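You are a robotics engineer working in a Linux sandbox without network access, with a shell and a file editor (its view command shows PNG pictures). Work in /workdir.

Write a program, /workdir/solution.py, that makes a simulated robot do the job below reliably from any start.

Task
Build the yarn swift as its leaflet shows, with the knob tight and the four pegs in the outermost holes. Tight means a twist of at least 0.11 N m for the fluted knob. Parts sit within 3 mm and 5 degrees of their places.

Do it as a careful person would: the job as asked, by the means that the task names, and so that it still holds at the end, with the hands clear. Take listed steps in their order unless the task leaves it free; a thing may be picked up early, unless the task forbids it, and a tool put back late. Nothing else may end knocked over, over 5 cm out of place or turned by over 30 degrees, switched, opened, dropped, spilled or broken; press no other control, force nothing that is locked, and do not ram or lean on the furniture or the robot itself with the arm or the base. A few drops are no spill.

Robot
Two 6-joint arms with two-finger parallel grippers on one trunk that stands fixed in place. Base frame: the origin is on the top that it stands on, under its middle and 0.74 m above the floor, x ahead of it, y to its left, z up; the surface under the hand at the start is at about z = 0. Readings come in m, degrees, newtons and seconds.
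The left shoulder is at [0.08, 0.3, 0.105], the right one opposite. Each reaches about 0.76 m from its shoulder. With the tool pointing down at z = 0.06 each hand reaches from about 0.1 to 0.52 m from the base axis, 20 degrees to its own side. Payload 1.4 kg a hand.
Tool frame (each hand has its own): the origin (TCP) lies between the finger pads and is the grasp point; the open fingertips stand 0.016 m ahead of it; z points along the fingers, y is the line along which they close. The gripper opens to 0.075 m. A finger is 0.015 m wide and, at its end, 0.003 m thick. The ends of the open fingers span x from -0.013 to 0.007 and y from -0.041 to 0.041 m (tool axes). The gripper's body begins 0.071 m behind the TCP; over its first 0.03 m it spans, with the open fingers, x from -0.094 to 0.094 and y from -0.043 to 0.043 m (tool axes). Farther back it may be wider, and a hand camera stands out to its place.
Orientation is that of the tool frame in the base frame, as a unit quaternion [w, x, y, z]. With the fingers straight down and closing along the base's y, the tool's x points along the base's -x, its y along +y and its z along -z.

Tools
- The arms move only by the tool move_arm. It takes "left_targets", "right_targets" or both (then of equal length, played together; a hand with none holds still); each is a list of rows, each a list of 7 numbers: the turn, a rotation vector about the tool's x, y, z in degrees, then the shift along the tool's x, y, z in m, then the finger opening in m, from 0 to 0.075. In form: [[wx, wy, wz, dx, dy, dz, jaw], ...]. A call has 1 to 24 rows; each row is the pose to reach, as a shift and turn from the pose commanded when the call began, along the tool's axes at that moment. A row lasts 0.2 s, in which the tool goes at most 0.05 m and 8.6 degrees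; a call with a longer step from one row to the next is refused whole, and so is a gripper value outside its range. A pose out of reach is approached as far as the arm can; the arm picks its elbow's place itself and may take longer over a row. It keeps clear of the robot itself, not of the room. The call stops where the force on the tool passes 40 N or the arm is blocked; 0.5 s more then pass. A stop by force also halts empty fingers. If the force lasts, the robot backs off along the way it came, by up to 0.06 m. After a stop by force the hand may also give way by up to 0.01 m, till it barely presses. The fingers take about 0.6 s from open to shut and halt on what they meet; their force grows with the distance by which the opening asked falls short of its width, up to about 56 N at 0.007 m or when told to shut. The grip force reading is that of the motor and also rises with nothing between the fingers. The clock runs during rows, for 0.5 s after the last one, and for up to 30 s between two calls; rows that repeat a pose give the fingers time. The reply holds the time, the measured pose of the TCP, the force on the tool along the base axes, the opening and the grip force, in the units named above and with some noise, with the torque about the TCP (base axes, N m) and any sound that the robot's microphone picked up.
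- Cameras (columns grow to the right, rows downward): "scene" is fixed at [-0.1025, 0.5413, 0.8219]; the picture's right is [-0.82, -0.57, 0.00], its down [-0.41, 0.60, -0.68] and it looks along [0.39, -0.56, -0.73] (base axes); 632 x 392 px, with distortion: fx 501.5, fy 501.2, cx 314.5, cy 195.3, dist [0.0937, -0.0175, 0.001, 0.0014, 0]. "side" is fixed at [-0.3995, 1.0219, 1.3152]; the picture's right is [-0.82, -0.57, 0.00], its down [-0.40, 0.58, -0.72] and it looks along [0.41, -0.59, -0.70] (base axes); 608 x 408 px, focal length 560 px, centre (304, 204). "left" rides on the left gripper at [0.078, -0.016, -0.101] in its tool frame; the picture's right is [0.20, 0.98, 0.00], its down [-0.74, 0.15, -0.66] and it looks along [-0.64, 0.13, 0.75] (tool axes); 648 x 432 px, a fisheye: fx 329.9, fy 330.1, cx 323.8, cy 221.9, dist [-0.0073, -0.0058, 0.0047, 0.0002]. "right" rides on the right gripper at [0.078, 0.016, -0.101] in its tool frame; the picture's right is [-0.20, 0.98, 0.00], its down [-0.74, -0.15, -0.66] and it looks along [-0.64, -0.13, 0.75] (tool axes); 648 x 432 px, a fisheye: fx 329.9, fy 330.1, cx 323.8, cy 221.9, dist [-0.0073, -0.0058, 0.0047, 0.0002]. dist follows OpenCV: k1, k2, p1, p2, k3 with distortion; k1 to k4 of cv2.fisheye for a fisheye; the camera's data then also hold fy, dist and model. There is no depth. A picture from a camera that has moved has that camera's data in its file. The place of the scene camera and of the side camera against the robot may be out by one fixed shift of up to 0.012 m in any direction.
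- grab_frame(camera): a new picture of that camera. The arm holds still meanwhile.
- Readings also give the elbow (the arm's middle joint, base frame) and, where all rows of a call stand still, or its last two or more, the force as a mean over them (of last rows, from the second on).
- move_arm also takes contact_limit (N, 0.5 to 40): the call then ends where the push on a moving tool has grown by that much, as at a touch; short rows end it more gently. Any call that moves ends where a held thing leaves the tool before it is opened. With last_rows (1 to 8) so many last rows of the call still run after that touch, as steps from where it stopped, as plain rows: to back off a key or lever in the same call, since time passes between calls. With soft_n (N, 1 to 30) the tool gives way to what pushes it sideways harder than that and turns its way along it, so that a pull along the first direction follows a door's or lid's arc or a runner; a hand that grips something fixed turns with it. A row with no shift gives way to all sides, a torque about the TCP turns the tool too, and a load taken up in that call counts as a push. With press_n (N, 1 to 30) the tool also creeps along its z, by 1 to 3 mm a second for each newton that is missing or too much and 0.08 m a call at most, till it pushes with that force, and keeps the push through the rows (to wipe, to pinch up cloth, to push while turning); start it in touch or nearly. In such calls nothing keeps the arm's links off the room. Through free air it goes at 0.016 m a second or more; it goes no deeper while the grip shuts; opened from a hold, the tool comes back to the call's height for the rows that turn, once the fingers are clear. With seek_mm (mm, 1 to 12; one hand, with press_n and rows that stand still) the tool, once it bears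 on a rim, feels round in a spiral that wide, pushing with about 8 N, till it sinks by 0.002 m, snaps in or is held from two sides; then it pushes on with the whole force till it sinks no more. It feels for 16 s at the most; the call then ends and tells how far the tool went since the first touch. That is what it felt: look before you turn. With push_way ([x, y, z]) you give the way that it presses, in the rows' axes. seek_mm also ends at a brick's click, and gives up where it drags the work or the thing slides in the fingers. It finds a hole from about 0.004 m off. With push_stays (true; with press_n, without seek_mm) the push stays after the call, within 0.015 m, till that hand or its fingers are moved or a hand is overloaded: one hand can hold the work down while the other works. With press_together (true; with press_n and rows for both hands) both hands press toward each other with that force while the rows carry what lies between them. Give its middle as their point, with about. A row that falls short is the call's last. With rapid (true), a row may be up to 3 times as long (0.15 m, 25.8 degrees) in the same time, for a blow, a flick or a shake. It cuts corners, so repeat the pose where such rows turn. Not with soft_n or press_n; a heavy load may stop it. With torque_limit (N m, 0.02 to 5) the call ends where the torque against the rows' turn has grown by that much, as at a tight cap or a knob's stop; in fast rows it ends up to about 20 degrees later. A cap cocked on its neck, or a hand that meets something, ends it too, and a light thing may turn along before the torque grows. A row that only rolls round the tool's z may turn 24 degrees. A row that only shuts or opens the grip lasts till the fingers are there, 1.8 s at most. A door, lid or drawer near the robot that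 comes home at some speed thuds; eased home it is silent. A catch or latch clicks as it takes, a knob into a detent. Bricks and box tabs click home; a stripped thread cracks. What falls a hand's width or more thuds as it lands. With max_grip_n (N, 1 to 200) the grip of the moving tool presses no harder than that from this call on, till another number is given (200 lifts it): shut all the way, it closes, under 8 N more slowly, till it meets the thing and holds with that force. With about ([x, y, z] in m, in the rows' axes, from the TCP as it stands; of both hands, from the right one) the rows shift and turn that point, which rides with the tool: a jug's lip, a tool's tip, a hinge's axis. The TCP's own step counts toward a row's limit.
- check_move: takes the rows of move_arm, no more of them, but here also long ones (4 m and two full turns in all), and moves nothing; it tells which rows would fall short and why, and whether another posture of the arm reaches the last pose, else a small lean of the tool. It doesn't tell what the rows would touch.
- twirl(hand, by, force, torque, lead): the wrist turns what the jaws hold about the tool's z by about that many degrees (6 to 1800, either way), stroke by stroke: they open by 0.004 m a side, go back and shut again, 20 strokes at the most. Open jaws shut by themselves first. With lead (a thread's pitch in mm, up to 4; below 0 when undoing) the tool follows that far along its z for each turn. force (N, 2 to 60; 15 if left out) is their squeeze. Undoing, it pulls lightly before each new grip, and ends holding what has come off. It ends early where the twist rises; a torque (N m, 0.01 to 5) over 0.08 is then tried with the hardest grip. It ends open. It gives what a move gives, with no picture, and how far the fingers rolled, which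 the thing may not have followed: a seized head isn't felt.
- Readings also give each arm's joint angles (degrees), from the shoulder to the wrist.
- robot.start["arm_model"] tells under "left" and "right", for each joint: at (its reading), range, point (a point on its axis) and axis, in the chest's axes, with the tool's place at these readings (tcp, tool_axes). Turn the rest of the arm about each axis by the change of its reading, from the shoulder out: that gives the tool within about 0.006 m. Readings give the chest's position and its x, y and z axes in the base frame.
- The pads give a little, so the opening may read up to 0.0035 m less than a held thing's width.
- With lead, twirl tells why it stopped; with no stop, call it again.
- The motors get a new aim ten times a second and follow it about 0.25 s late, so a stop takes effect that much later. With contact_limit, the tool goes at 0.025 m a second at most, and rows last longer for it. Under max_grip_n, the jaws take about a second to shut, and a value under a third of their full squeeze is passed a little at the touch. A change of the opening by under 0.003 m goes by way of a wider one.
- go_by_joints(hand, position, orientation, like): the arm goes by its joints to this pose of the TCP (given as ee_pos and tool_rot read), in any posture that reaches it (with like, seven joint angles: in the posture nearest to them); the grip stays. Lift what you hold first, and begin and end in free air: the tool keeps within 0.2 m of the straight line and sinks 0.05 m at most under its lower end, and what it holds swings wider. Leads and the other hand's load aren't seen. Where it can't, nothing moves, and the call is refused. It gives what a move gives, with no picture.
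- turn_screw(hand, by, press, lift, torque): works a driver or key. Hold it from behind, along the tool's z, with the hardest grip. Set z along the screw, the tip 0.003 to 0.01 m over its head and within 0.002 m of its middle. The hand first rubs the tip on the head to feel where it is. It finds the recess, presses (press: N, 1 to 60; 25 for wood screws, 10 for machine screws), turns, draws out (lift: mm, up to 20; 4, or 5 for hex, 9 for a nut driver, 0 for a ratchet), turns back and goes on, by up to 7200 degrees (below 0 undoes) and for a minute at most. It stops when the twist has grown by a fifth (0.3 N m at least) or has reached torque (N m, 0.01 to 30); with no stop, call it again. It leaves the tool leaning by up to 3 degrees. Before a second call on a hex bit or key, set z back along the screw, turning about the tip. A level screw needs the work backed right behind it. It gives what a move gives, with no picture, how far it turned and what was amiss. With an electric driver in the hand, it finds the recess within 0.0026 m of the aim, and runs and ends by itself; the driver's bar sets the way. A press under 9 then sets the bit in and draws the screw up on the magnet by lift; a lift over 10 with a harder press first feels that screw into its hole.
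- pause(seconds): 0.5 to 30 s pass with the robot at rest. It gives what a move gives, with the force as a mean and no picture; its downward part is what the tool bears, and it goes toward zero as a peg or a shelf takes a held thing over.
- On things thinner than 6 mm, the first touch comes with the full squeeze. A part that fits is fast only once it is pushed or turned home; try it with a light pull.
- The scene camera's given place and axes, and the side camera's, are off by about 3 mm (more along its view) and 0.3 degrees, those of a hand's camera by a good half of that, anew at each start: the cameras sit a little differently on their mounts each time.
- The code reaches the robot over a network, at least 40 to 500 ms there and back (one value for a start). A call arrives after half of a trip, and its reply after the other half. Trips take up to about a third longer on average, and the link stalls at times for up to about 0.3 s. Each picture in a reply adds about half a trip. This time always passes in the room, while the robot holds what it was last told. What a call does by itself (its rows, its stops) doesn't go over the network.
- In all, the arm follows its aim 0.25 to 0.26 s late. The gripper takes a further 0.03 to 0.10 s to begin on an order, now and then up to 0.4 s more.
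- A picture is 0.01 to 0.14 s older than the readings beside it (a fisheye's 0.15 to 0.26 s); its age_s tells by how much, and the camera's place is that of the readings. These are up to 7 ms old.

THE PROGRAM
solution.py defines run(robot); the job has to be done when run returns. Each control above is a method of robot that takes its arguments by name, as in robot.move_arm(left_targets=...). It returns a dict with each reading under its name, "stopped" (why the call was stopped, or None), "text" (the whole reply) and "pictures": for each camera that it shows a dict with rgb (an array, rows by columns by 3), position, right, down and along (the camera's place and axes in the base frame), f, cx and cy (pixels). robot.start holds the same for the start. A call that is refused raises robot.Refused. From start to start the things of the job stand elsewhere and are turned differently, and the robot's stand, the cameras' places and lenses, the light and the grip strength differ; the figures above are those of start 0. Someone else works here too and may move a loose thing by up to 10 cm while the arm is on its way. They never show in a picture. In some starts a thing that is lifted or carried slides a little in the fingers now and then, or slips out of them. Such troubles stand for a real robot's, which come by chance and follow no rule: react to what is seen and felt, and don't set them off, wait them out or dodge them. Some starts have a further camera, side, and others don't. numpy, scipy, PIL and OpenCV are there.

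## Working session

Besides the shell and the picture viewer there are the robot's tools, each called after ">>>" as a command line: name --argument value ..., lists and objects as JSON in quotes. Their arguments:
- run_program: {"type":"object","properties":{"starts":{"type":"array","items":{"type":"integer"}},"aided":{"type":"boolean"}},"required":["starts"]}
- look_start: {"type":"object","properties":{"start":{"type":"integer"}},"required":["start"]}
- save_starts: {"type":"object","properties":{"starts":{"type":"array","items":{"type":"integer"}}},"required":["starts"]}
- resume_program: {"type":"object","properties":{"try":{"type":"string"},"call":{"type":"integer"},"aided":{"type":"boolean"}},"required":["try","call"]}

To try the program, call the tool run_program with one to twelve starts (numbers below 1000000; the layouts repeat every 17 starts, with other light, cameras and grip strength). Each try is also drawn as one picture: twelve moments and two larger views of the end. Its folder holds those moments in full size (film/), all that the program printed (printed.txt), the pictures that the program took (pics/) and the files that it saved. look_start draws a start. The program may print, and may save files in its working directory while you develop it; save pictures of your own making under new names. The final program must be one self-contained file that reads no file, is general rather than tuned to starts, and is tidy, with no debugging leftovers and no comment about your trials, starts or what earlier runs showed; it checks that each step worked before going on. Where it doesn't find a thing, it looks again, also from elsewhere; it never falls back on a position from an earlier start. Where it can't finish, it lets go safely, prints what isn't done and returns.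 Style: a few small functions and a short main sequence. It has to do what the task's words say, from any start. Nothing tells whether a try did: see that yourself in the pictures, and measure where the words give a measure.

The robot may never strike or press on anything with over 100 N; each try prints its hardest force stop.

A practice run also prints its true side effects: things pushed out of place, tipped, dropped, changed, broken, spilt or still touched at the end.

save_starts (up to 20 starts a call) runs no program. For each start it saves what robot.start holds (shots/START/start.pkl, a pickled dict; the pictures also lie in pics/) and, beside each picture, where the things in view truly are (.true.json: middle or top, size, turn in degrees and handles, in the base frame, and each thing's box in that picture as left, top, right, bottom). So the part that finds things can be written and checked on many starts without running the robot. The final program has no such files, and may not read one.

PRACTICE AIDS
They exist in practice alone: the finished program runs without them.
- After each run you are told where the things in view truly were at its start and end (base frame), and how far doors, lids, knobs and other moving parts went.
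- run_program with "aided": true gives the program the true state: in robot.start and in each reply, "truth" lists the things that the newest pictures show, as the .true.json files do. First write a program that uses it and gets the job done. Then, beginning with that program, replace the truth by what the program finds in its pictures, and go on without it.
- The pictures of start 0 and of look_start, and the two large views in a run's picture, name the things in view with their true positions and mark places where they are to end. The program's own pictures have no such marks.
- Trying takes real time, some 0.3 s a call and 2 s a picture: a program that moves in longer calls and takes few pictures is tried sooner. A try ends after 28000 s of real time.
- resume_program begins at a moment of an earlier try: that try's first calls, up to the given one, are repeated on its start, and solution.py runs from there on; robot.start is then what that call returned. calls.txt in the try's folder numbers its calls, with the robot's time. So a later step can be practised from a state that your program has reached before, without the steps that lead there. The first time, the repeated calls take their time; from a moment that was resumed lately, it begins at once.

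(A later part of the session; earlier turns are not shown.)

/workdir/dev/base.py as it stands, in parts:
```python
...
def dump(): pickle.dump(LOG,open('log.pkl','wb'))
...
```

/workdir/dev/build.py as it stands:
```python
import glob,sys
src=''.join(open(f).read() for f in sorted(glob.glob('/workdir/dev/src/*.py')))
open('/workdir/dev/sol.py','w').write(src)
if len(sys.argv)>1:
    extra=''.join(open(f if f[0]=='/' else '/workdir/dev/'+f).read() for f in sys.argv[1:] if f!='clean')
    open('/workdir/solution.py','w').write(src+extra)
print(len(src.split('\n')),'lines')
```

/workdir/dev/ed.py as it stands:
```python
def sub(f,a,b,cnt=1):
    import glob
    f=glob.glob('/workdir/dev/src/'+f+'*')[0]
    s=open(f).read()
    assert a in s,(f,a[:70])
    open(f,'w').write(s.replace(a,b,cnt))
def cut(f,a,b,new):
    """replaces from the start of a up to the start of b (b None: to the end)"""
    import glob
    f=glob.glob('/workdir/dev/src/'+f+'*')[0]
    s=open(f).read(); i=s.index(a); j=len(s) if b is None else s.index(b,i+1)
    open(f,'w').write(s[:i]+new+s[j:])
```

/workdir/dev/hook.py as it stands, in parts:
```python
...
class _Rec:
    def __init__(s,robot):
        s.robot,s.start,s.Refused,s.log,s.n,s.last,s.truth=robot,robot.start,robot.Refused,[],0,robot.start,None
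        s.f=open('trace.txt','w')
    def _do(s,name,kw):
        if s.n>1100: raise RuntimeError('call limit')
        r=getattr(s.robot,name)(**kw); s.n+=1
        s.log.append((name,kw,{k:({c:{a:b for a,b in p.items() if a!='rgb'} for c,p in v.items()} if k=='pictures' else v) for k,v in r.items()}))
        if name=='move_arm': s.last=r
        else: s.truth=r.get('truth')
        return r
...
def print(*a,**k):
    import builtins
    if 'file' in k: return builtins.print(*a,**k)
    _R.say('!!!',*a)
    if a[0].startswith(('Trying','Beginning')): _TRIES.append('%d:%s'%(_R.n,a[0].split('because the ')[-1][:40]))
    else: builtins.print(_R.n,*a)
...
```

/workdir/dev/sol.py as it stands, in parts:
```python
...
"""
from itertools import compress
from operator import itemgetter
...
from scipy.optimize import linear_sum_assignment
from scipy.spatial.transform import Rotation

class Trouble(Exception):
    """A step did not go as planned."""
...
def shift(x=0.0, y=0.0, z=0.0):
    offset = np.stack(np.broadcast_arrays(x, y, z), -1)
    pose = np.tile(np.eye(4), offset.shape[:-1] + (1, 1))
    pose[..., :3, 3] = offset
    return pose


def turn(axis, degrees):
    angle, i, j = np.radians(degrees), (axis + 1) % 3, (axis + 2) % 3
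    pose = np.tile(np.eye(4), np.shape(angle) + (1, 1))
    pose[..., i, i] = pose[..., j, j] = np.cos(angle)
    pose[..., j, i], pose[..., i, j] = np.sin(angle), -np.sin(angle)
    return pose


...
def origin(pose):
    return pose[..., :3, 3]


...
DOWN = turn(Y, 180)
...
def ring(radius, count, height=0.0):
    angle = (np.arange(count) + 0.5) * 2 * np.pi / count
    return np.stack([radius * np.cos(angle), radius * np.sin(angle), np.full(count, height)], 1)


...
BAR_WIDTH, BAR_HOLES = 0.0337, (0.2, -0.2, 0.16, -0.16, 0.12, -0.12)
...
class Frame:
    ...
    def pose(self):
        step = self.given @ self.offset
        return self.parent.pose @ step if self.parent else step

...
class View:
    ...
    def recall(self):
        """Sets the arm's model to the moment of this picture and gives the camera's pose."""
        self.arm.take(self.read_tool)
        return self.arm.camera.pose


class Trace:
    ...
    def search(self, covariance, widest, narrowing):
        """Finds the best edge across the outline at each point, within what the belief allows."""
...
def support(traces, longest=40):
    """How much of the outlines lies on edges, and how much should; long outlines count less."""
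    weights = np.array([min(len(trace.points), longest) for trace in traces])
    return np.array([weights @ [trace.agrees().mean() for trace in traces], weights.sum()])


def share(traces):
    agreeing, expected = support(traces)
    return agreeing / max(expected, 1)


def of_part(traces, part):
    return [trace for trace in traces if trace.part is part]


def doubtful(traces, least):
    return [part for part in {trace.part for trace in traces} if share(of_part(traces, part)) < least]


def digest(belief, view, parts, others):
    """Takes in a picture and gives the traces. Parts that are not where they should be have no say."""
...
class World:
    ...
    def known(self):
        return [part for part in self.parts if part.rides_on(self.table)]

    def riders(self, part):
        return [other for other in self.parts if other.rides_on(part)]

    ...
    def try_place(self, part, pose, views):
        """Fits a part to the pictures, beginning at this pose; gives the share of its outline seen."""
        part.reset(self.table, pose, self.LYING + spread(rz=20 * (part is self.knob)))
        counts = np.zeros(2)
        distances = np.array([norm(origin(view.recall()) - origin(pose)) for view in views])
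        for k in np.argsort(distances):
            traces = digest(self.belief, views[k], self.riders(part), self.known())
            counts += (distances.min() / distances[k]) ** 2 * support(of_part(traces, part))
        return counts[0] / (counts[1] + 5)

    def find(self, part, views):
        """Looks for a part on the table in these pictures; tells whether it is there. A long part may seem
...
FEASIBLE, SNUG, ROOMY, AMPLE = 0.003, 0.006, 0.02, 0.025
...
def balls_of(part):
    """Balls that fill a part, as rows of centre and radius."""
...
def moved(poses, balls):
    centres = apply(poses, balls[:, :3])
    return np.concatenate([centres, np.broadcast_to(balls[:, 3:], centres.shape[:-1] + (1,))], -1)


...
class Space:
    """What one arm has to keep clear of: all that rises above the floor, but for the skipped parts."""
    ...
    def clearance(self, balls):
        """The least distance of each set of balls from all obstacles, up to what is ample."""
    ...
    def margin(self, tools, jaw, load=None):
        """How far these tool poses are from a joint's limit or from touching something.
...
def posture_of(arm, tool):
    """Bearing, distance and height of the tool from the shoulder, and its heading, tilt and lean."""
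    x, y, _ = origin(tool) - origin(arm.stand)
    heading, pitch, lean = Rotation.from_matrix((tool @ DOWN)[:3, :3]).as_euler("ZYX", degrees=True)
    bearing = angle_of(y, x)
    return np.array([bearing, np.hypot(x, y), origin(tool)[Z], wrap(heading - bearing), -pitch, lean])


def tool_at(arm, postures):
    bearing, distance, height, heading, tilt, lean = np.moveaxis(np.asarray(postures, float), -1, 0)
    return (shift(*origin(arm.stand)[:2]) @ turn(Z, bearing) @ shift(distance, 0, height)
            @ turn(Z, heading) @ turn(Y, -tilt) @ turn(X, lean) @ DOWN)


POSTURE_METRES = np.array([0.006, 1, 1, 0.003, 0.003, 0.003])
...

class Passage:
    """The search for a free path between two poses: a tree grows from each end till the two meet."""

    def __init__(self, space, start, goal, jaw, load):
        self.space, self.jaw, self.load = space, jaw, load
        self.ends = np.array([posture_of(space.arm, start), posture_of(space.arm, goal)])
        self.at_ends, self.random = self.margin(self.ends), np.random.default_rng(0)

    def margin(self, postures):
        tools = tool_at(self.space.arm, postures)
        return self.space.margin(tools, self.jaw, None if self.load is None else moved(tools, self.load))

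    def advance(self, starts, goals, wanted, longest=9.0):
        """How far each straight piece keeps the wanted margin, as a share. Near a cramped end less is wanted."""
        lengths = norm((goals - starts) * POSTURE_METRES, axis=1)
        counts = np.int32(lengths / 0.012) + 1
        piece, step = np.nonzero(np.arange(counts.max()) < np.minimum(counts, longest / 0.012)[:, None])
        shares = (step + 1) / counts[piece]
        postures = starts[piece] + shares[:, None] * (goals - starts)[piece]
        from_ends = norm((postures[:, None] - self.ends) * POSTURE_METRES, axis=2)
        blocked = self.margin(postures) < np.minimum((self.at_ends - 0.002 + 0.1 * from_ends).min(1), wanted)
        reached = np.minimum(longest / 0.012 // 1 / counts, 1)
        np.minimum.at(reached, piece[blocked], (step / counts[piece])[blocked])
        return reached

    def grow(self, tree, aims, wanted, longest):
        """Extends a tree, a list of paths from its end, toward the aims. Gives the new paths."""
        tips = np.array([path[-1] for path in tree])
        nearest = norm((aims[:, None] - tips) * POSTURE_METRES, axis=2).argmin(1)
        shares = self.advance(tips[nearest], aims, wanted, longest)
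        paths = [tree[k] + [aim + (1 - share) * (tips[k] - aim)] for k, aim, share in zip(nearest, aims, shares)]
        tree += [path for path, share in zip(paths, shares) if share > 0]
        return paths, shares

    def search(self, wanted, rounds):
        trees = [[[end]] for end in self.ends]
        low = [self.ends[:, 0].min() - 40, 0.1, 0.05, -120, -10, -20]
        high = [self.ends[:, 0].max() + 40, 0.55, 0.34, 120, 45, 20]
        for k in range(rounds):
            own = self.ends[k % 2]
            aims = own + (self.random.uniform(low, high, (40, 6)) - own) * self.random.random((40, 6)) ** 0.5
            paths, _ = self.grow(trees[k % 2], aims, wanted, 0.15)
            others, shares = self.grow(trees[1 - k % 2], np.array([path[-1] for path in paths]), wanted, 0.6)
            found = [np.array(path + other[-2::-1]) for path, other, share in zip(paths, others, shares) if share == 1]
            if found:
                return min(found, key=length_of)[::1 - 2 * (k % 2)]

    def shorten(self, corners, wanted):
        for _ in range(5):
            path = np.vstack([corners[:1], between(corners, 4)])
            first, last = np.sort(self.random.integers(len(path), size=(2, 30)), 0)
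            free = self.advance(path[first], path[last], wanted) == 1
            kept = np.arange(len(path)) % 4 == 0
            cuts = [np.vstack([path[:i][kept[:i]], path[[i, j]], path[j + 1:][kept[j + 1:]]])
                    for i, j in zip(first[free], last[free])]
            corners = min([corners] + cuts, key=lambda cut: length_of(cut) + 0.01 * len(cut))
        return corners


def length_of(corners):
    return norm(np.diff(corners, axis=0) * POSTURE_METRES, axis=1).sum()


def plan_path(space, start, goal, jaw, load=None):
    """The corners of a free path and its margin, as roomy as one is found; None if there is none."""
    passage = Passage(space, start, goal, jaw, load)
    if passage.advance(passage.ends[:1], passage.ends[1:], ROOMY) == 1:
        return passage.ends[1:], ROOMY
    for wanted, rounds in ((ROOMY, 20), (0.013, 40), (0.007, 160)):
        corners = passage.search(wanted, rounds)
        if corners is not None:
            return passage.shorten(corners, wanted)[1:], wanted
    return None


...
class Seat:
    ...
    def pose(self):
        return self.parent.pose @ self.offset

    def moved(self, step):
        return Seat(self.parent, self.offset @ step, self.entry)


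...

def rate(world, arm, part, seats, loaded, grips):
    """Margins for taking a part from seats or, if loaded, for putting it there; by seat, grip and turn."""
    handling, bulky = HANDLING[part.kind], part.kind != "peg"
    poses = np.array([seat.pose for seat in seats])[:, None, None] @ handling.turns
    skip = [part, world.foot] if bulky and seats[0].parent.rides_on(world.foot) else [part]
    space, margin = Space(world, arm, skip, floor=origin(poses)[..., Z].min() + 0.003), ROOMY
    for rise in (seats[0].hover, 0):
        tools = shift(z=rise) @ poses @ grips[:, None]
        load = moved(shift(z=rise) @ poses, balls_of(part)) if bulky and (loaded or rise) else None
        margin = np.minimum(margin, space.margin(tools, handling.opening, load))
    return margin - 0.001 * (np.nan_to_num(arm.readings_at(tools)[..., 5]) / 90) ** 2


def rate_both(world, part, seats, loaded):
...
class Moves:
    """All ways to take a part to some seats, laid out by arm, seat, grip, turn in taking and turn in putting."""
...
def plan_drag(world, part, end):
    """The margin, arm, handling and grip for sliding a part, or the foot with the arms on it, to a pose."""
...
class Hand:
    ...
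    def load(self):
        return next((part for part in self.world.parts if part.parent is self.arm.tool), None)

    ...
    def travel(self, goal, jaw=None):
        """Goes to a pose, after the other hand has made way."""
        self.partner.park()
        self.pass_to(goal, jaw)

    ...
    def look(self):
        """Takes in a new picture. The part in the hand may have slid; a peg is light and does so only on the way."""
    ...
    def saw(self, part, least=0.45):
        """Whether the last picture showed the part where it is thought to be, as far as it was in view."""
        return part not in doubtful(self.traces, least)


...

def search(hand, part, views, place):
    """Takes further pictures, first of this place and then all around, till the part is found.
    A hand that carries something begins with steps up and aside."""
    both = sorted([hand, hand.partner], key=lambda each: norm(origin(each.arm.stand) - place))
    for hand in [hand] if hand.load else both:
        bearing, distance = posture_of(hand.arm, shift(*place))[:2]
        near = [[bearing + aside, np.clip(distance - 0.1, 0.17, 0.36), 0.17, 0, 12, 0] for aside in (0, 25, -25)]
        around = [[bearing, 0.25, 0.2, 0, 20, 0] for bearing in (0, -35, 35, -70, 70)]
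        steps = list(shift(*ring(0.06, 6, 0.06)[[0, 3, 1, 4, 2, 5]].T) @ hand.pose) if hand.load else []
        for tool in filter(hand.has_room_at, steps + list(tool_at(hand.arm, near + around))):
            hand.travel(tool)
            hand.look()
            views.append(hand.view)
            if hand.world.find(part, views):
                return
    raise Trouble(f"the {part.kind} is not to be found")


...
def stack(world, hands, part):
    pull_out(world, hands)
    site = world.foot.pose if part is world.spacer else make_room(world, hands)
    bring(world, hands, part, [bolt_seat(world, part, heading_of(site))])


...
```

```bash
cd /workdir/dev; export OMP_NUM_THREADS=1 OPENBLAS_NUM_THREADS=1; cat > t_x.py <<'EOF'
from off import *
import sol
W,goals=pickle.load(open('/tmp/l5.pkl','rb')); p=W.lower; a=W.arms[0]
M=Moves(W,p,goals); g,t,u=2,0,0
grip=M.turns[t]@M.grips[g]; start=shift(z=0.05)@p.pose@grip; goal=shift(z=goals[0].hover)@M.ends[0,g,u]; load=moved(inv(grip),balls_of(p)); S=Space(W,a,[p])
P=Passage(S,start,goal,BAR_WIDTH,load)
if sys.argv[1]=='0':
    print((1000*M.taking[0,0,:,0,0]).round(),(1000*M.putting[0,0,:,0,0]).round(),(1000*M.putting[0,0,:,0,1]).round(),sep='\n')
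    rng=np.random.default_rng(0)
    for b in range(0,-70,-8):
        q=rng.uniform([b,0.1,0.07,-20,-10,-20],[b,0.5,0.3,120,45,20],(30000,6)); m=np.concatenate([P.margin(c) for c in np.array_split(q,30)]); ok=m>0.007
        print(b,ok.sum(),(m>0.015).sum(),np.percentile(q[ok],[2,50,98],axis=0).T.round(2)[1:].tolist() if ok.any() else '',flush=True)
else:
    t0=time.time(); r=P.search(0.007,900); print(time.time()-t0)
    if r is not None: print(P.shorten(r,0.007).round(2))
EOF
(timeout 300 python t_x.py 0 > /tmp/a.txt 2>&1 & timeout 300 python t_x.py 1 > /tmp/b.txt 2>&1; wait); cat /tmp/a.txt /tmp/b.txt
```

```text
[20. 20. 16. 20. 10. 20. -4. -3. -5. -0. -4.  4. -5. -5. -4. -3. -6. -1.]
[ -10. -122.   14. -122.   20. -122.    4.  -12.   19.  -31.   19. -122.    6.   -9.   19.  -25.   19.  -47.]
[ -16.    1.  -36.   13.  -63.   19.  -35.  -11. -124.   -5. -124.   -0.  -42.  -15. -124.   -8. -124.   -4.]
0 756 333 [[0.11, 0.18, 0.23], [0.08, 0.15, 0.26], [20.44, 52.27, 114.16], [-7.71, 17.13, 43.28], [-19.77, -10.33, 14.16]]
-8 636 254 [[0.11, 0.17, 0.24], [0.08, 0.14, 0.25], [-9.92, 57.31, 112.31], [-8.6, 18.62, 43.35], [-19.68, -10.38, 13.26]]
-16 580 222 [[0.11, 0.17, 0.37], [0.08, 0.15, 0.29], [-19.05, 60.14, 114.21], [-7.74, 21.58, 44.4], [-19.4, -8.26, 17.98]]
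-24 1068 552 [[0.11, 0.31, 0.47], [0.08, 0.21, 0.3], [-19.41, 2.78, 111.32], [-4.45, 32.39, 44.34], [-19.44, -3.85, 18.6]]
-32 1972 1161 [[0.12, 0.34, 0.49], [0.08, 0.2, 0.29], [-19.06, 9.2, 93.81], [-1.45, 32.38, 44.59], [-19.4, -4.99, 18.5]]
-40 2349 1418 [[0.14, 0.36, 0.49], [0.09, 0.2, 0.29], [-18.98, 25.26, 79.88], [4.41, 32.38, 44.37], [-19.52, -6.56, 17.69]]
-48 2802 1680 [[0.15, 0.37, 0.5], [0.09, 0.19, 0.29], [-18.68, 35.75, 94.8], [-0.63, 30.6, 44.31], [-19.6, -8.71, 17.08]]
-56 3018 1791 [[0.15, 0.36, 0.49], [0.08, 0.19, 0.29], [-17.99, 39.7, 110.8], [-6.11, 28.36, 44.39], [-19.7, -8.98, 16.98]]
-64 2716 1570 [[0.15, 0.35, 0.49], [0.09, 0.19, 0.29], [-18.35, 36.29, 113.05], [-5.8, 29.52, 44.52], [-19.57, -8.46, 17.51]]
67.33082127571106
```

```bash
cd /workdir/dev; export OMP_NUM_THREADS=1 OPENBLAS_NUM_THREADS=1; cat > t_x.py <<'EOF'
from off import *
import sol
W,goals=pickle.load(open('/tmp/l5.pkl','rb')); p=W.lower; a=W.arms[0]
p.offset=shift(0.1396,0.238)@turn(Z,44.6); start0=p.offset
C=[(x,y,h) for h in (60,66,72,78) for x,y in ((0.176,0.27),(0.17,0.3),(0.18,0.33),(0.2,0.33),(0.18,0.37),(0.2,0.4))]
for x,y,h in C[int(sys.argv[1])::2]:
    end=shift(x,y)@turn(Z,h); p.offset=start0; d=plan_drag(W,p,end)[0]; p.offset=end
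    M=Moves(W,p,goals); out=[]
    if d>-0.005:
      for t in (0,1):
        m=M.margin[0,0,:,t]; g,u=np.unravel_index(np.argmax(m),m.shape); s='t%d take %d both %d'%(t,1000*M.taking[0,0,:,t].max(),1000*m.max())
        if m.max()>0.003:
            grip=M.turns[t]@M.grips[g]; t0=time.time()
            r=plan_path(Space(W,a,[p]),shift(z=0.05)@p.pose@grip,shift(z=goals[0].hover)@M.ends[0,g,u],BAR_WIDTH,moved(inv(grip),balls_of(p))); s+=' g%d swing %d path %s %.0fs'%(g,M.swing[0,0,g,t,u],r and r[1],time.time()-t0)
        out.append(s)
    print(x,y,h,'drag %d'%(1000*d),*out,sep=' | ',flush=True)
EOF
(timeout 400 python t_x.py 0 > /tmp/a.txt 2>&1 & timeout 400 python t_x.py 1 > /tmp/b.txt 2>&1; wait); cat /tmp/a.txt /tmp/b.txt
```

```text
0.176 | 0.27 | 60 | drag 14 | t0 take 19 both 14 g2 swing -60 path None 17s | t1 take 6 both 0
0.18 | 0.33 | 60 | drag 10 | t0 take -3 both -3 | t1 take -5 both -5
0.18 | 0.37 | 60 | drag -7
0.176 | 0.27 | 66 | drag 7 | t0 take 19 both 10 g2 swing -66 path None 16s | t1 take 3 both 2
0.18 | 0.33 | 66 | drag 13 | t0 take 14 both 14 g2 swing -66 path None 17s | t1 take -1 both -4
0.18 | 0.37 | 66 | drag 1 | t0 take 0 both 0 | t1 take -13 both -13
0.176 | 0.27 | 72 | drag -13
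0.18 | 0.33 | 72 | drag 14 | t0 take 19 both 19 g4 swing -72 path None 15s | t1 take 4 both -1
0.18 | 0.37 | 72 | drag 6 | t0 take 12 both 12 g2 swing -72 path None 18s | t1 take 0 both 0
0.176 | 0.27 | 78 | drag -19
0.18 | 0.33 | 78 | drag -1 | t0 take 15 both 15 g4 swing -78 path None 18s | t1 take 8 both -1
0.18 | 0.37 | 78 | drag 9 | t0 take 19 both 19 g4 swing -78 path None 16s | t1 take 4 both 0
0.17 | 0.3 | 60 | drag 14 | t0 take 4 both 4 g2 swing -60 path None 20s | t1 take -8 both -8
0.2 | 0.33 | 60 | drag 12 | t0 take 12 both 12 g2 swing -60 path None 17s | t1 take 8 both 0
0.2 | 0.4 | 60 | drag -41
0.17 | 0.3 | 66 | drag 14 | t0 take 17 both 11 g2 swing -66 path None 17s | t1 take -2 both -8
0.2 | 0.33 | 66 | drag 14 | t0 take 17 both 17 g4 swing -66 path None 15s | t1 take 13 both 0
0.2 | 0.4 | 66 | drag -32
0.17 | 0.3 | 72 | drag 8 | t0 take 19 both 7 g2 swing -72 path None 15s | t1 take -2 both -4
0.2 | 0.33 | 72 | drag 2 | t0 take 19 both 19 g4 swing -72 path None 16s | t1 take 18 both 0
0.2 | 0.4 | 72 | drag -24
0.17 | 0.3 | 78 | drag -11
0.2 | 0.33 | 78 | drag -17
0.2 | 0.4 | 78 | drag -15
```

```bash
cd /workdir/dev; export OMP_NUM_THREADS=1 OPENBLAS_NUM_THREADS=1; cat > t_x.py <<'EOF'
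from off import *
import sol
from scipy import ndimage
W,goals=pickle.load(open('/tmp/l5.pkl','rb')); p=W.lower; a=W.arms[0]
M=Moves(W,p,goals); g,t,u=int(sys.argv[1]),0,0
grip=M.turns[t]@M.grips[g]; start=shift(z=0.05)@p.pose@grip; goal=shift(z=goals[0].hover)@M.ends[0,g,u]; load=moved(inv(grip),balls_of(p)); S=Space(W,a,[p])
P=Passage(S,start,goal,BAR_WIDTH,load); print(P.ends)
ax=[np.arange(-70,21,5.),np.arange(0.11,0.46,0.02),np.array([0.07,0.09,0.11,0.13,0.15,0.17,0.19,0.21,0.24,0.27]),np.arange(-5,121,5.),np.array([10,20,30,40.]),np.array([-15,0.])]
q=np.stack(np.meshgrid(*ax,indexing='ij'),-1); sh=q.shape[:-1]; q=q.reshape(-1,6); t0=time.time()
m=np.concatenate([P.margin(c) for c in np.array_split(q,len(q)//1500)]).reshape(sh); print(len(q),time.time()-t0)
idx=[tuple(np.argmin(abs(x-e)) for x,e in zip(ax,E)) for E in P.ends]; print([m[i] for i in idx])
for w in (0.015,0.01,0.007,0.005,0.003,0,-0.005,-0.01):
    lab,_=ndimage.label(m>w,ndimage.generate_binary_structure(6,2)); print(w,[lab[i] for i in idx],[(lab==lab[i]).sum() for i in idx])
    if lab[idx[0]]==lab[idx[1]]>0: break
pickle.dump((ax,m,idx,w),open('/tmp/grid%d.pkl'%g,'wb'))
EOF
(timeout 560 python t_x.py 2 > /tmp/a.txt 2>&1 & timeout 560 python t_x.py 4 > /tmp/b.txt 2>&1; wait); cat /tmp/a.txt /tmp/b.txt
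```

```text
[[ -1.456    0.1328   0.0679  60.6967  19.9322   0.0153]
 [-56.3328   0.4399   0.1241  55.5598  20.04    -0.0268]]
711360 33.97592234611511
[np.float64(0.02073009278209805), np.float64(0.015403554092045113)]
0.015 [np.int32(2), np.int32(3)] [np.int64(5930), np.int64(25195)]
0.01 [np.int32(1), np.int32(1)] [np.int64(45238), np.int64(45238)]
[[ -1.456    0.1328   0.0679  60.6937  29.9322   0.0165]
 [-56.3328   0.4399   0.1241  55.5652  30.04    -0.029 ]]
711360 31.111652374267578
[np.float64(0.020730092782098038), np.float64(0.02230258862232419)]
0.015 [np.int32(1), np.int32(2)] [np.int64(6839), np.int64(30732)]
0.01 [np.int32(1), np.int32(2)] [np.int64(12429), np.int64(40925)]
0.007 [np.int32(1), np.int32(1)] [np.int64(64199), np.int64(64199)]
```

```bash
cd /workdir/dev; export OMP_NUM_THREADS=1 OPENBLAS_NUM_THREADS=1; cat > t_y.py <<'EOF'
from off import *
from scipy import ndimage
ax,m,idx,w=pickle.load(open('/tmp/grid2.pkl','rb')); free=m>w; st=ndimage.generate_binary_structure(6,2)
d=np.full(m.shape,-1); cur=np.zeros(m.shape,bool); cur[idx[0]]=True; d[idx[0]]=0; k=0; seen=cur.copy()
while not seen[idx[1]]:
    k+=1; new=ndimage.binary_dilation(seen,st)&free&~seen; d[new]=k; seen|=new; print(new.sum(),end=' ')
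print(); i=np.array(idx[1]); off=np.argwhere(st)-1
while d[tuple(i)]>0:
    print([round(float(x[j]),2) for x,j in zip(ax,i)],round(1000*m[tuple(i)]))
    c=[i+o for o in off if (i+o>=0).all() and (i+o<m.shape).all() and d[tuple(i+o)]==d[tuple(i)]-1]; i=max(c,key=lambda j:m[tuple(j)])
EOF
python t_y.py
```

```text
40 250 672 1187 1554 1684 1472 1074 781 661 510 316 170 233 373 682 1110 1641 2276 3000 3083 3165 3147 3070 3203 3315 1832 
[-55.0, 0.43, 0.13, 55.0, 20.0, 0.0] 15
[-55.0, 0.43, 0.15, 55.0, 20.0, -15.0] 25
[-55.0, 0.43, 0.15, 50.0, 30.0, -15.0] 25
[-55.0, 0.41, 0.15, 45.0, 30.0, -15.0] 25
[-55.0, 0.39, 0.17, 45.0, 30.0, -15.0] 17
[-55.0, 0.37, 0.19, 45.0, 30.0, -15.0] 16
[-55.0, 0.35, 0.21, 45.0, 30.0, -15.0] 25
[-55.0, 0.33, 0.21, 40.0, 30.0, -15.0] 25
[-55.0, 0.31, 0.21, 35.0, 30.0, -15.0] 25
[-55.0, 0.29, 0.21, 35.0, 40.0, -15.0] 25
[-55.0, 0.27, 0.24, 35.0, 40.0, -15.0] 25
[-50.0, 0.25, 0.24, 35.0, 40.0, -15.0] 25
[-45.0, 0.23, 0.24, 35.0, 40.0, -15.0] 25
[-40.0, 0.21, 0.24, 35.0, 40.0, -15.0] 25
[-35.0, 0.19, 0.24, 35.0, 40.0, -15.0] 23
[-30.0, 0.17, 0.24, 35.0, 40.0, -15.0] 18
[-25.0, 0.15, 0.24, 35.0, 40.0, -15.0] 15
[-20.0, 0.13, 0.24, 35.0, 40.0, -15.0] 13
[-15.0, 0.13, 0.24, 40.0, 40.0, -15.0] 12
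[-15.0, 0.13, 0.21, 45.0, 40.0, -15.0] 16
[-10.0, 0.13, 0.19, 45.0, 40.0, -15.0] 18
[-10.0, 0.13, 0.17, 45.0, 30.0, -15.0] 19
[-5.0, 0.13, 0.17, 50.0, 30.0, -15.0] 21
[-5.0, 0.13, 0.15, 55.0, 30.0, -15.0] 25
[-5.0, 0.13, 0.13, 55.0, 20.0, -15.0] 25
[-5.0, 0.13, 0.11, 60.0, 20.0, -15.0] 25
[-5.0, 0.13, 0.09, 60.0, 20.0, 0.0] 22
```

```bash
cd /workdir/dev; export OMP_NUM_THREADS=1 OPENBLAS_NUM_THREADS=1; cat > t_x.py <<'EOF'
from off import *
import sol
W,goals=pickle.load(open('/tmp/l5.pkl','rb')); p=W.lower; a=W.arms[0]
M=Moves(W,p,goals)
def search(self,wanted,rounds,mode):
    trees = [[[end]] for end in self.ends]
    low = [self.ends[:, 0].min() - 40, 0.1, 0.05, -120, -10, -20]
    high = [self.ends[:, 0].max() + 40, 0.55, 0.34, 120, 45, 20]
    for k in range(rounds):
        own=self.ends[k%2]; tree=trees[k%2]; tips=np.array([q[-1] for q in tree])
        if mode=='uni': aims=self.random.uniform(low,high,(40,6))
        elif mode=='free':
            aims=self.random.uniform(low,high,(400,6)); aims=aims[np.argsort(-self.margin(aims))[:40]]
        elif mode in('local','localfree','toward'):
            n=300 if mode!='local' else 40
            aims=np.clip(tips[self.random.integers(len(tips),size=n)]+self.random.normal(size=(n,6))*0.05/POSTURE_METRES,low,high)
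            if mode!='local':
                m=self.margin(aims); novelty=norm((aims[:,None]-tips)*POSTURE_METRES,axis=2).min(1)
                s=np.minimum(m-wanted,0)*10+novelty
                if mode=='toward': s-=0.3*norm((aims[:,None]-np.array([q[-1] for q in trees[1-k%2]])[-300:])*POSTURE_METRES,axis=2).min(1)
                aims=aims[np.argsort(-s)[:30]]
        paths, _ = self.grow(tree, aims, wanted, 0.15)
        others, shares = self.grow(trees[1 - k % 2], np.array([path[-1] for path in paths]), wanted, 0.6)
        if (shares==1).any(): return k
for mode in sys.argv[1:]:
    out=[]
    for g,seed in ((2,0),(2,1),(4,0),(4,1)):
        grip=M.turns[0]@M.grips[g]; start=shift(z=0.05)@p.pose@grip; goal=shift(z=goals[0].hover)@M.ends[0,g,0]; load=moved(inv(grip),balls_of(p))
        P=Passage(Space(W,a,[p]),start,goal,BAR_WIDTH,load); P.random=np.random.default_rng(seed); t0=time.time(); r=search(P,0.007,160,mode); out.append('%s/%.0fs'%(r,time.time()-t0))
    print(mode,*out,flush=True)
EOF
(timeout 400 python t_x.py uni local localfree > /tmp/a.txt 2>&1 & timeout 400 python t_x.py free toward > /tmp/b.txt 2>&1; wait); cat /tmp/a.txt /tmp/b.txt
```

```text
uni None/14s None/12s None/11s None/11s
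local 31/2s None/13s None/12s None/12s
localfree 20/2s 8/1s 124/12s None/14s
free 133/13s 43/4s 154/14s None/13s
toward 21/2s 12/1s 36/2s 40/3s
```

```bash
cd /workdir/dev; export OMP_NUM_THREADS=1 OPENBLAS_NUM_THREADS=1; python - <<'EOF'
from ed import *
cut('50','    def grow(self','    def shorten(','''    def grow(self, tree, aims, wanted, longest):
        """Extends a tree, a list of paths from its end, toward the aims. Gives the new paths."""
        tips = tips_of(tree)
        nearest = distances(aims, tips).argmin(1)
        shares = self.advance(tips[nearest], aims, wanted, longest)
        paths = [tree[k] + [aim + (1 - share) * (tips[k] - aim)] for k, aim, share in zip(nearest, aims, shares)]
        tree += [path for path, share in zip(paths, shares) if share > 0]
        return paths, shares

    def frontier(self, tree, other, wanted):
        """Aims around a tree that are free, lie on new ground and lead toward the other tree."""
        low = [self.ends[:, 0].min() - 40, 0.1, 0.05, -120, -10, -20]
        high = [self.ends[:, 0].max() + 40, 0.55, 0.34, 120, 45, 20]
        aims = self.random.normal(self.random.choice(tips_of(tree), 300), 0.05 / POSTURE_METRES).clip(low, high)
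        promise = distances(aims, tips_of(tree)).min(1) - 0.3 * distances(aims, tips_of(other)).min(1)
        return aims[np.argsort(10 * np.maximum(wanted - self.margin(aims), 0) - promise)[:30]]

    def search(self, wanted, rounds):
        trees = [[[end]] for end in self.ends]
        for k in range(rounds):
            tree, other = trees[k % 2], trees[1 - k % 2]
            paths, _ = self.grow(tree, self.frontier(tree, other, wanted), wanted, 0.15)
            links, shares = self.grow(other, tips_of(paths), wanted, 0.6)
            found = [np.array(path + link[-2::-1]) for path, link, share in zip(paths, links, shares) if share == 1]
            if found:
                return min(found, key=length_of)[::1 - 2 * (k % 2)]

''')
sub('50','''        from_ends = norm((postures[:, None] - self.ends) * POSTURE_METRES, axis=2)
        blocked = self.margin(postures) < np.minimum((self.at_ends - 0.002 + 0.1 * from_ends).min(1), wanted)
''','''        allowed = (self.at_ends - 0.002 + 0.1 * distances(postures, self.ends)).min(1)
        blocked = self.margin(postures) < np.minimum(allowed, wanted)
''')
sub('50','''class Passage:''','''def distances(these, those):
    return cdist(these * POSTURE_METRES, those * POSTURE_METRES)


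def tips_of(paths):
    return np.array([path[-1] for path in paths])


def length_of(corners):
    return norm(np.diff(corners, axis=0) * POSTURE_METRES, axis=1).sum()


class Passage:''')
sub('50','''def length_of(corners):
    return norm(np.diff(corners, axis=0) * POSTURE_METRES, axis=1).sum()


def plan_path''','def plan_path')
sub('50','((ROOMY, 20), (0.013, 40), (0.007, 160))','((ROOMY, 16), (0.013, 40), (0.007, 120))')
sub('10','from scipy.spatial.transform','from scipy.spatial.distance import cdist\nfrom scipy.spatial.transform')
sub('40','''        distances = np.array([norm(origin(view.recall()) - origin(pose)) for view in views])
        for k in np.argsort(distances):
            traces = digest(self.belief, views[k], self.riders(part), self.known())
            counts += (distances.min() / distances[k]) ** 2 * support(of_part(traces, part))''','''        ranges = np.array([norm(origin(view.recall()) - origin(pose)) for view in views])
        for k in np.argsort(ranges):
            traces = digest(self.belief, views[k], self.riders(part), self.known())
            counts += (ranges.min() / ranges[k]) ** 2 * support(of_part(traces, part))''')
sub('50','''        margin = np.minimum(margin, space.margin(tools, handling.opening, load))
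    return''','''        margin = np.minimum(margin, space.margin(tools, handling.opening, load))
        if rise and bulky and not (loaded or part.is_long):
            margin = np.minimum(margin, space.clearance(sight_line(origin(tools @ arm.mount), origin(poses))))
    return''')
sub('50','''def rate(world''','''def sight_line(eyes, targets):
    """Points on the way from the camera to a small part, as balls."""
    shares = np.linspace(0.1, 0.9, 9)[:, None]
    points = shares * eyes[..., None, :] + (1 - shares) * targets[..., None, :]
    return np.concatenate([points, np.zeros(points.shape[:-1] + (1,))], -1)


def rate(world''')
sub('30','''def doubtful(traces, least):
    return [part for part in {trace.part for trace in traces} if share(of_part(traces, part)) < least]''','''def doubtful(traces, least):
    return [part for part in {trace.part for trace in traces} if share(of_part(traces, part)) < least]''')
cut('70','    both = sorted([hand','    raise Trouble(f"the {part.kind} is not to be found")','''    both = sorted([hand, hand.partner], key=lambda each: norm(origin(each.arm.stand) - place))
    for hand in [hand] if hand.load else both:
        bearing, distance = posture_of(hand.arm, shift(*place))[:2]
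        steps = list(shift(*ring(0.06, 6, 0.06)[[0, 3, 1, 4, 2, 5]].T) @ hand.pose) if hand.load else []
        sides = shift(*place[:2], 0.15) @ turn(Z, bearing + np.array([75, -75])) @ turn(Y, -10) @ DOWN
        near = [[bearing + aside, np.clip(distance - 0.1, 0.17, 0.36), 0.17, 0, 12, 0] for aside in (0, 25, -25)]
        fronts = list(tool_at(hand.arm, near + [[bearing, 0.25, 0.2, 0, 20, 0] for bearing in (0, -35, 35, -70, 70)]))
        for tool in filter(hand.has_room_at, steps + fronts[:1] + list(sides) + fronts[1:]):
            hand.travel(tool)
            hand.look()
            views.append(hand.view)
            if hand.world.find(part, views):
                return
''')
EOF
python build.py; cat > t_x.py <<'EOF'
from off import *
import sol
for s in range(17):
    W=pickle.load(open(f'/tmp/w{s}.pkl','rb')); out=[]
    for p in (W.spacer,W.washer,W.knob):
        a=min(W.arms,key=lambda a:norm(origin(a.stand-p.pose))); b,d=posture_of(a,p.pose)[:2]
        S=Space(W,a); r=[]
        for z,tilt,back in ((0.15,10,0),(0.13,0,0),(0.15,10,0.04),(0.14,5,0.02)):
            T=shift(*origin(p.pose)[:2],z)@turn(Z,b+np.array([75,-75]))@shift(-back)@turn(Y,-tilt)@DOWN
            r.append(int((S.margin(T,0.06)>0.01).sum()))
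        out.append('%.2f %s'%(d,r))
    print(s,*out)
EOF
python t_x.py
```

```text
1959 lines
0 0.14 [1, 2, 0, 1] 0.25 [2, 2, 1, 1] 0.38 [2, 2, 2, 2]
1 0.17 [0, 2, 0, 2] 0.29 [2, 2, 2, 2] 0.22 [2, 2, 2, 2]
2 0.35 [2, 2, 2, 2] 0.28 [2, 2, 2, 2] 0.34 [0, 0, 0, 0]
3 0.31 [2, 2, 0, 1] 0.18 [0, 1, 0, 0] 0.44 [0, 0, 0, 0]
4 0.30 [2, 2, 1, 2] 0.37 [0, 0, 0, 0] 0.38 [0, 0, 0, 0]
5 0.41 [0, 0, 0, 0] 0.46 [0, 0, 0, 0] 0.31 [2, 2, 0, 2]
6 0.25 [0, 2, 0, 1] 0.35 [0, 0, 0, 0] 0.26 [1, 2, 0, 2]
7 0.25 [2, 2, 2, 2] 0.31 [2, 2, 2, 2] 0.29 [2, 2, 2, 2]
8 0.18 [2, 2, 0, 2] 0.14 [0, 2, 0, 0] 0.25 [2, 2, 2, 2]
9 0.17 [0, 1, 0, 0] 0.38 [0, 0, 0, 0] 0.16 [0, 0, 0, 0]
10 0.28 [2, 2, 2, 2] 0.34 [0, 0, 0, 0] 0.35 [0, 0, 0, 0]
11 0.16 [0, 2, 0, 0] 0.22 [2, 2, 2, 2] 0.46 [0, 0, 0, 0]
12 0.12 [0, 0, 0, 0] 0.41 [0, 0, 0, 0] 0.24 [2, 2, 1, 1]
13 0.16 [0, 2, 0, 0] 0.23 [2, 2, 2, 2] 0.17 [1, 2, 0, 2]
14 0.16 [0, 2, 0, 0] 0.39 [0, 0, 0, 0] 0.27 [2, 2, 2, 2]
15 0.29 [0, 0, 1, 1] 0.37 [0, 2, 0, 2] 0.40 [0, 0, 0, 0]
16 0.35 [2, 2, 2, 2] 0.12 [0, 0, 0, 0] 0.19 [2, 2, 0, 2]Traceback (most recent call last):
  File "<stdin>", line 78, in <module>
  File "/workdir/dev/ed.py", line 11, in cut
    s=open(f).read(); i=s.index(a); j=len(s) if b is None else s.index(b,i+1)
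                        ~~~~~~~^^^
ValueError: substring not found
```

```bash
cd /workdir/dev; export OMP_NUM_THREADS=1 OPENBLAS_NUM_THREADS=1; python - <<'EOF'
from ed import *
cut('60','def search(hand','    raise Trouble(f"the {part.kind} is not to be found")','''def viewpoints(hand, place):
    """Poses to look from: at a place from several sides, then all around. A hand that carries something
    begins with steps up and aside."""
    if hand.load:
        yield from filter(hand.has_room_at, shift(*ring(0.06, 6, 0.06)[[0, 3, 1, 4, 2, 5]].T) @ hand.pose)
    back, height, tilt = np.array([[0.1, 0.17, 12], [0, 0.13, 0], [0.05, 0.1, 0], [0.2, 0.17, 20]]).T
    for heading in posture_of(hand.arm, shift(*place))[0] + np.array([0, 75, -75, 35, -35]):
        tools = shift(*place[:2]) @ turn(Z, heading) @ shift(-back, 0, height) @ turn(Y, -tilt) @ DOWN
        yield from islice(filter(hand.has_room_at, tools), 1)
    yield from filter(hand.has_room_at, tool_at(hand.arm, [[b, 0.25, 0.2, 0, 20, 0] for b in (0, -35, 35, -70, 70)]))


def search(hand, part, views, place):
    """Takes further pictures till the part is found."""
    both = sorted([hand, hand.partner], key=lambda each: norm(origin(each.arm.stand) - place))
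    for hand in [hand] if hand.load else both:
        for tool in viewpoints(hand, place):
            hand.travel(tool)
            hand.look()
            views.append(hand.view)
            if hand.world.find(part, views):
                return
''')
sub('10','from itertools import compress','from itertools import compress, islice')
s=open('hook.py').read()
s=s.replace("if s.n>1100: raise","if s.n>850 or _time.time()-s.t0>2500: raise").replace("s.f=open('trace.txt','w')","s.f=open('trace.txt','w'); s.t0=_time.time()")
open('hook.py','w').write(s)
EOF
python build.py; grep -n "sight_line\|frontier" sol.py; (timeout 570 python t_dry.py "[16,1,2,3,5,7,8,9]" > /tmp/a.txt 2>&1 &  timeout 570 python t_dry.py "[12,6,4,10,11,13,14,15,0]" > /tmp/b.txt 2>&1; wait); cat /tmp/a.txt /tmp/b.txt
```

```text
1966 lines
192:        def sight_lines_at(height):
198:        seen = norm(sight_lines_at(np.where(wall_seen, 0, -self.depth))[:, :2], axis=1) < 1.001 * self.radius
199:        seen &= abs(sight_lines_at(self.notch)[:, X]) < BAR_WIDTH / 2
1016:    def frontier(self, tree, other, wanted):
1028:            paths, _ = self.grow(tree, self.frontier(tree, other, wanted), wanted, 0.15)
1128:def sight_line(eyes, targets):
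1146:            margin = np.minimum(margin, space.clearance(sight_line(origin(tools @ arm.mount), origin(poses))))
16 DRAG[31 0 0 m14] R:upp DRAG[31 0 0 m17] R:was R:spa |0.58/12 mv117 R:foo L:low |0.08/1 R:upp |0.08/1 R:was |0.00/1 R:kno stroke180 |0.00/1 L:peg |0.00/1 R:peg |0.00/1 L:peg |0.00/1 R:peg calls 162 t 35
1 R:spa |1.18/32 mv80 R:kno R:foo R:low DRAG[17 -9 0 m8] R:was |0.02/1 R:upp |0.01/1 R:was |0.01/1 R:kno stroke180 |0.01/1 R:peg |0.01/1 R:peg |0.01/1 R:peg |0.01/1 R:peg calls 157 t 33
2 R:spa |1.16/59 mv87 R:foo L:low |0.74/4 R:upp |0.74/4 R:was |0.71/5 R:kno stroke180 |0.69/2 L:peg |0.69/2 L:peg |0.69/2 R:peg |0.00/1 R:peg calls 145 t 45
3 L:spa |0.55/59 mv42 R:foo L:low |0.31/1 R:upp |0.31/1 L:was |0.27/1 L:kno stroke120 |0.27/1 L:peg |0.63/1 L:peg |0.63/1 R:peg |0.00/1 R:peg calls 145 t 38
5 DRAG[50 -3 14 m15] L:low R:spa |0.29/11 mv30 R:foo L:low L13 |0.02/1 R:upp |0.02/1 R:was |0.02/1 R:kno stroke180 |0.02/1 L:peg |0.03/1 R:peg |0.67/1 R:peg |0.09/1 L:peg calls 158 t 43
7 R:spa |0.38/59 L:low |0.38/1 R:upp |0.38/1 R:was |0.34/1 R:kno stroke180 |0.34/1 L:peg |0.34/1 L:peg |0.34/1 L:peg |0.00/1 R:peg calls 134 t 36
8 DRAG[-5 22 0 m14] R:was R:spa |0.01/3 L:low |0.01/1 R:upp |0.01/1 L:was |0.01/1 R:kno stroke180 |0.01/1 L:peg |0.02/1 R:peg |0.04/1 L:peg |0.01/1 R:peg calls 147 t 21
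9 L:spa |0.26/3 mv45 L:foo L:low |0.02/1 L:upp |0.01/1 L:was |0.01/1 L:kno stroke180 |0.00/1 L:peg |0.00/1 L:peg |0.00/1 L:peg |0.00/1 L:peg calls 138 t 15
12 R:spa |0.76/59 mv80 R:foo L:low |0.35/1 R:upp |0.34/1 R:was |0.34/1 R:kno stroke120 |0.34/1 L:peg |0.34/1 L:peg |0.34/1 L:peg |0.06/1 R:peg calls 144 t 41
6 L:spa |0.78/59 mv94 L:foo L:low |0.34/1 L:upp |0.34/1 R:was |0.34/1 R:kno stroke120 |0.34/1 L:peg |0.34/1 L:peg |0.34/1 L:peg |0.34/1 L:peg R:peg calls 154 t 41
4 L:spa |0.40/59 L:low |0.40/1 L:upp |0.40/1 L:was |0.40/1 R:kno L:kno stroke180 |0.06/1 L:peg |0.06/1 L:peg |0.06/1 L:peg |0.06/1 L:peg calls 141 t 42
10 R:spa |0.65/59 mv45 R:foo L:low |0.41/1 R:upp |0.36/1 R:was |0.36/1 R:kno stroke120 |0.36/1 L:peg |0.36/1 L:peg |0.36/1 L:peg |0.34/1 L:peg R:peg calls 155 t 38
11 R:spa |0.26/14 mv33 L:foo L:low |0.04/1 R:upp |0.04/1 R:was |0.03/1 R:kno stroke180 |0.03/1 L:peg |0.03/1 L:peg |0.03/1 R:peg |0.03/1 L:peg calls 145 t 22
13 R:spa |0.97/59 mv42 R:foo L:low R:low |0.12/1 R:upp |0.12/1 R:was |0.00/1 R:kno stroke180 |0.00/1 R:peg |0.00/1 R:peg |0.00/1 R:peg |0.00/1 R:peg calls 151 t 37
14 R:spa |0.00/1 L:low |0.00/1 R:upp |0.00/1 R:was |0.00/1 R:kno stroke180 |0.00/1 R:peg |0.00/1 R:peg |0.00/1 L:peg |0.02/1 R:peg calls 136 t 13
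15 L:spa |0.01/2 L:low |0.01/1 R:upp |0.01/1 L:was |0.01/1 L:kno stroke180 |0.01/1 L:peg |0.01/1 L:peg |0.01/1 L:peg |0.01/1 L:peg calls 134 t 17
0 R:spa |0.14/2 L:low |0.07/1 R:upp |0.07/1 R:was |0.02/1 R:kno stroke180 |0.00/1 R:peg |0.00/1 R:peg |0.00/1 L:peg |0.00/1 R:peg calls 135 t 16
```

```bash
cd /workdir/dev; export OMP_NUM_THREADS=1 OPENBLAS_NUM_THREADS=1; ls ../runs/026_start50; sed -n '1,4p;200,203p' ../runs/026_start50/calls.txt | cut -c1-400; cat ../runs/026_start50/pics/005_left.json | head -c 900; python - <<'EOF'
from ed import *
sub('60','''        return part not in doubtful(self.traces, least)''','''        traces = of_part(self.traces, part)
        return support(traces)[1] < 10 or share(traces) >= least''')
EOF
python build.py; (timeout 570 python t_dry.py "[16,1,2,3,5,7,8,9]" 1 > /tmp/a.txt 2>&1 &  timeout 570 python t_dry.py "[12,6,4,10,11,13,14,15,0]" 1 > /tmp/b.txt 2>&1; wait); cat /tmp/a.txt /tmp/b.txt
```

```text
calls.txt
film
film.png
log.pkl
pics
printed.txt
solution.py
trace.txt
1 2.4 s move_arm
2 4.8 s move_arm
3 6.4 s move_arm
4 6.5 s grab_frame
200 338.6 s grab_frame
201 341.1 s move_arm
202 342.5 s move_arm
203 344.1 s move_arm
{"position": [0.1233, 0.3061, 0.2785], "right": [0.1514, 0.9861, -0.0682], "down": [0.4938, -0.0157, 0.8695], "along": [0.8563, -0.1654, -0.4893], "f": 329.9, "cx": 323.8, "cy": 221.9, "fy": 330.1, "dist": [-0.0073, -0.0058, 0.0047, 0.0002], "model": "fisheye", "age_s": 0.202}1967 lines
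16 DRAG[31 0 0 m14] R:upp DRAG[31 0 0 m17] R:was R:spa |0.58/12 mv117 R:foo L:low <foot shoved 91.> <no hand can bring the lower arm to its place.> |0.55/14 mv61 R:foo L:low |0.10/1 R:upp |0.00/1 R:was |0.00/1 R:kno stroke180 |0.00/1 L:peg |0.00/1 R:peg |0.00/1 L:peg |0.00/1 R:peg calls 189 t 42
1 R:spa |1.18/32 mv80 R:kno R:foo R:low DRAG[17 -9 0 m8] R:was |0.02/1 R:upp <foot shoved 50.> <no hand can bring the upper arm to its place.> |0.82/2 mv61 DRAG[-49 36 -20 m15] R:foo R:upp |0.04/1 R:was |0.02/1 R:kno stroke180 |0.00/1 R:peg |0.00/1 R:peg |0.03/1 R:peg |0.02/1 R:peg calls 180 t 36
2 R:spa |1.16/59 mv87 R:foo L:low |0.74/4 R:upp <foot shoved 69.> DRAG[21 -18 0 m4] R:was |1.45/59 mv61 DRAG[-54 -29 14 m21] R:foo R:was |0.69/3 R:kno stroke180 |0.69/2 L:peg |0.69/2 L:peg |0.69/2 R:peg |0.00/1 R:peg calls 165 t 65
3 L:spa |0.55/59 mv42 R:foo L:low |0.31/1 R:upp <foot shoved 45.> <no hand can bring the upper arm to its place.> |1.01/59 mv47 DRAG[-31 -35 -20 m22] L:foo R:upp |0.28/1 L:was |0.27/1 L:kno stroke120 |0.27/1 L:peg |0.27/1 L:peg |0.27/1 R:peg |0.13/1 R:peg calls 168 t 68
5 DRAG[50 -3 14 m15] L:low R:spa |0.29/11 mv30 R:foo L:low L13 <foot shoved 99.> <no hand can bring the lower arm to its place.> |1.29/59 mv106 R:foo L:low |0.21/1 R:upp |0.17/1 R:was |0.13/1 R:kno stroke180 |0.13/1 R:peg |0.13/1 L:peg |0.13/1 R:peg |0.12/1 L:peg calls 183 t 80
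7 R:spa <foot shoved 63.> |0.51/59 L:low |0.79/17 R:upp |0.76/10 R:was |0.69/2 R:kno stroke180 |0.69/2 L:peg |0.69/2 L:peg |0.69/2 R:peg |0.34/1 L:peg R:peg calls 150 t 52
8 DRAG[-5 22 0 m14] R:was R:spa <foot shoved 74.> |0.42/4 mv33 R:foo L:low |0.14/1 R:upp |0.00/1 L:was |0.00/1 R:kno stroke180 |0.00/1 L:peg |0.15/1 R:peg |0.11/1 L:peg |0.00/1 R:peg calls 160 t 20
9 L:spa |0.26/3 mv45 L:foo L:low |0.02/1 L:upp <foot shoved 44.> |0.68/2 mv15 DRAG[-14 3 -24 m19] L:foo L:was |0.00/1 L:kno stroke180 |0.00/1 L:peg |0.00/1 L:peg |0.00/1 L:peg |0.00/1 L:peg calls 150 t 16
12 R:spa |0.76/59 mv80 R:foo L:low <foot shoved 89.> <no hand can bring the lower arm to its place.> |0.78/59 mv33 R:foo L:low |0.56/1 R:upp |0.54/1 R:was |0.54/1 R:kno stroke180 |0.37/1 L:peg |0.37/1 L:peg |0.37/1 L:peg |0.06/1 R:peg calls 169 t 67
6 L:spa |0.78/59 mv94 L:foo L:low |0.34/1 L:upp <foot shoved 32.> |0.94/59 mv75 DRAG[-74 -10 -24 m9] L:foo R:was |0.00/1 L:kno stroke180 |0.00/1 L:peg |0.00/1 L:peg |0.00/1 L:peg |0.00/1 L:peg calls 150 t 55
4 L:spa |0.40/59 L:low |0.40/1 L:upp |0.40/1 L:was <foot shoved 56.> |0.70/3 mv0 DRAG[0 0 -20 m12] L:foo R:kno stroke180 |0.01/1 L:peg |0.01/1 L:peg |0.01/1 L:peg |0.01/1 L:peg calls 141 t 35
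10 R:spa |0.65/59 mv45 R:foo L:low |0.41/1 R:upp |0.36/1 R:was <foot shoved 65.> |0.69/2 R:kno stroke120 |0.69/1 L:peg |0.69/1 L:peg |0.69/1 L:peg R:peg |0.34/1 L:peg R:peg calls 172 t 42
11 R:spa |0.26/14 mv33 L:foo L:low |0.04/1 R:upp <foot shoved 41.> |0.84/41 mv59 DRAG[4 59 -14 m11] L:foo L:was |0.00/1 R:kno stroke180 |0.00/1 L:peg |0.00/1 L:peg |0.00/1 L:peg |0.00/1 R:peg calls 158 t 35
13 R:spa |0.97/59 mv42 R:foo L:low R:low |0.12/1 R:upp <foot shoved 87.> |0.69/1 mv33 DRAG[-32 8 0 m22] R:foo R:was |0.02/1 R:kno stroke180 |0.00/1 R:peg |0.00/1 R:peg |0.00/1 R:peg |0.00/1 R:peg calls 162 t 40
14 R:spa |0.00/1 L:low <foot shoved 39.> |0.00/1 R:upp |0.00/1 R:was |0.00/1 R:kno stroke180 |0.00/1 L:peg |0.01/1 R:peg |0.02/1 L:peg |0.00/1 R:peg calls 140 t 24
15 L:spa |0.01/2 L:low |0.01/1 R:upp |0.01/1 L:was <foot shoved 30.> |0.00/1 L:kno stroke180 |0.00/1 L:peg |0.00/1 L:peg |0.00/1 L:peg |0.00/1 L:peg calls 135 t 17
0 R:spa |0.14/2 L:low |0.07/1 R:upp |0.07/1 R:was |0.02/1 R:kno <foot shoved 71.> stroke180 |0.10/1 R:peg |0.10/1 L:peg |0.10/1 L:peg |0.08/1 R:peg calls 136 t 14
```

```bash
cd /workdir/dev; python build.py hook.py; cp sol.py versions/v05.py
```

```text
1967 lines
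```

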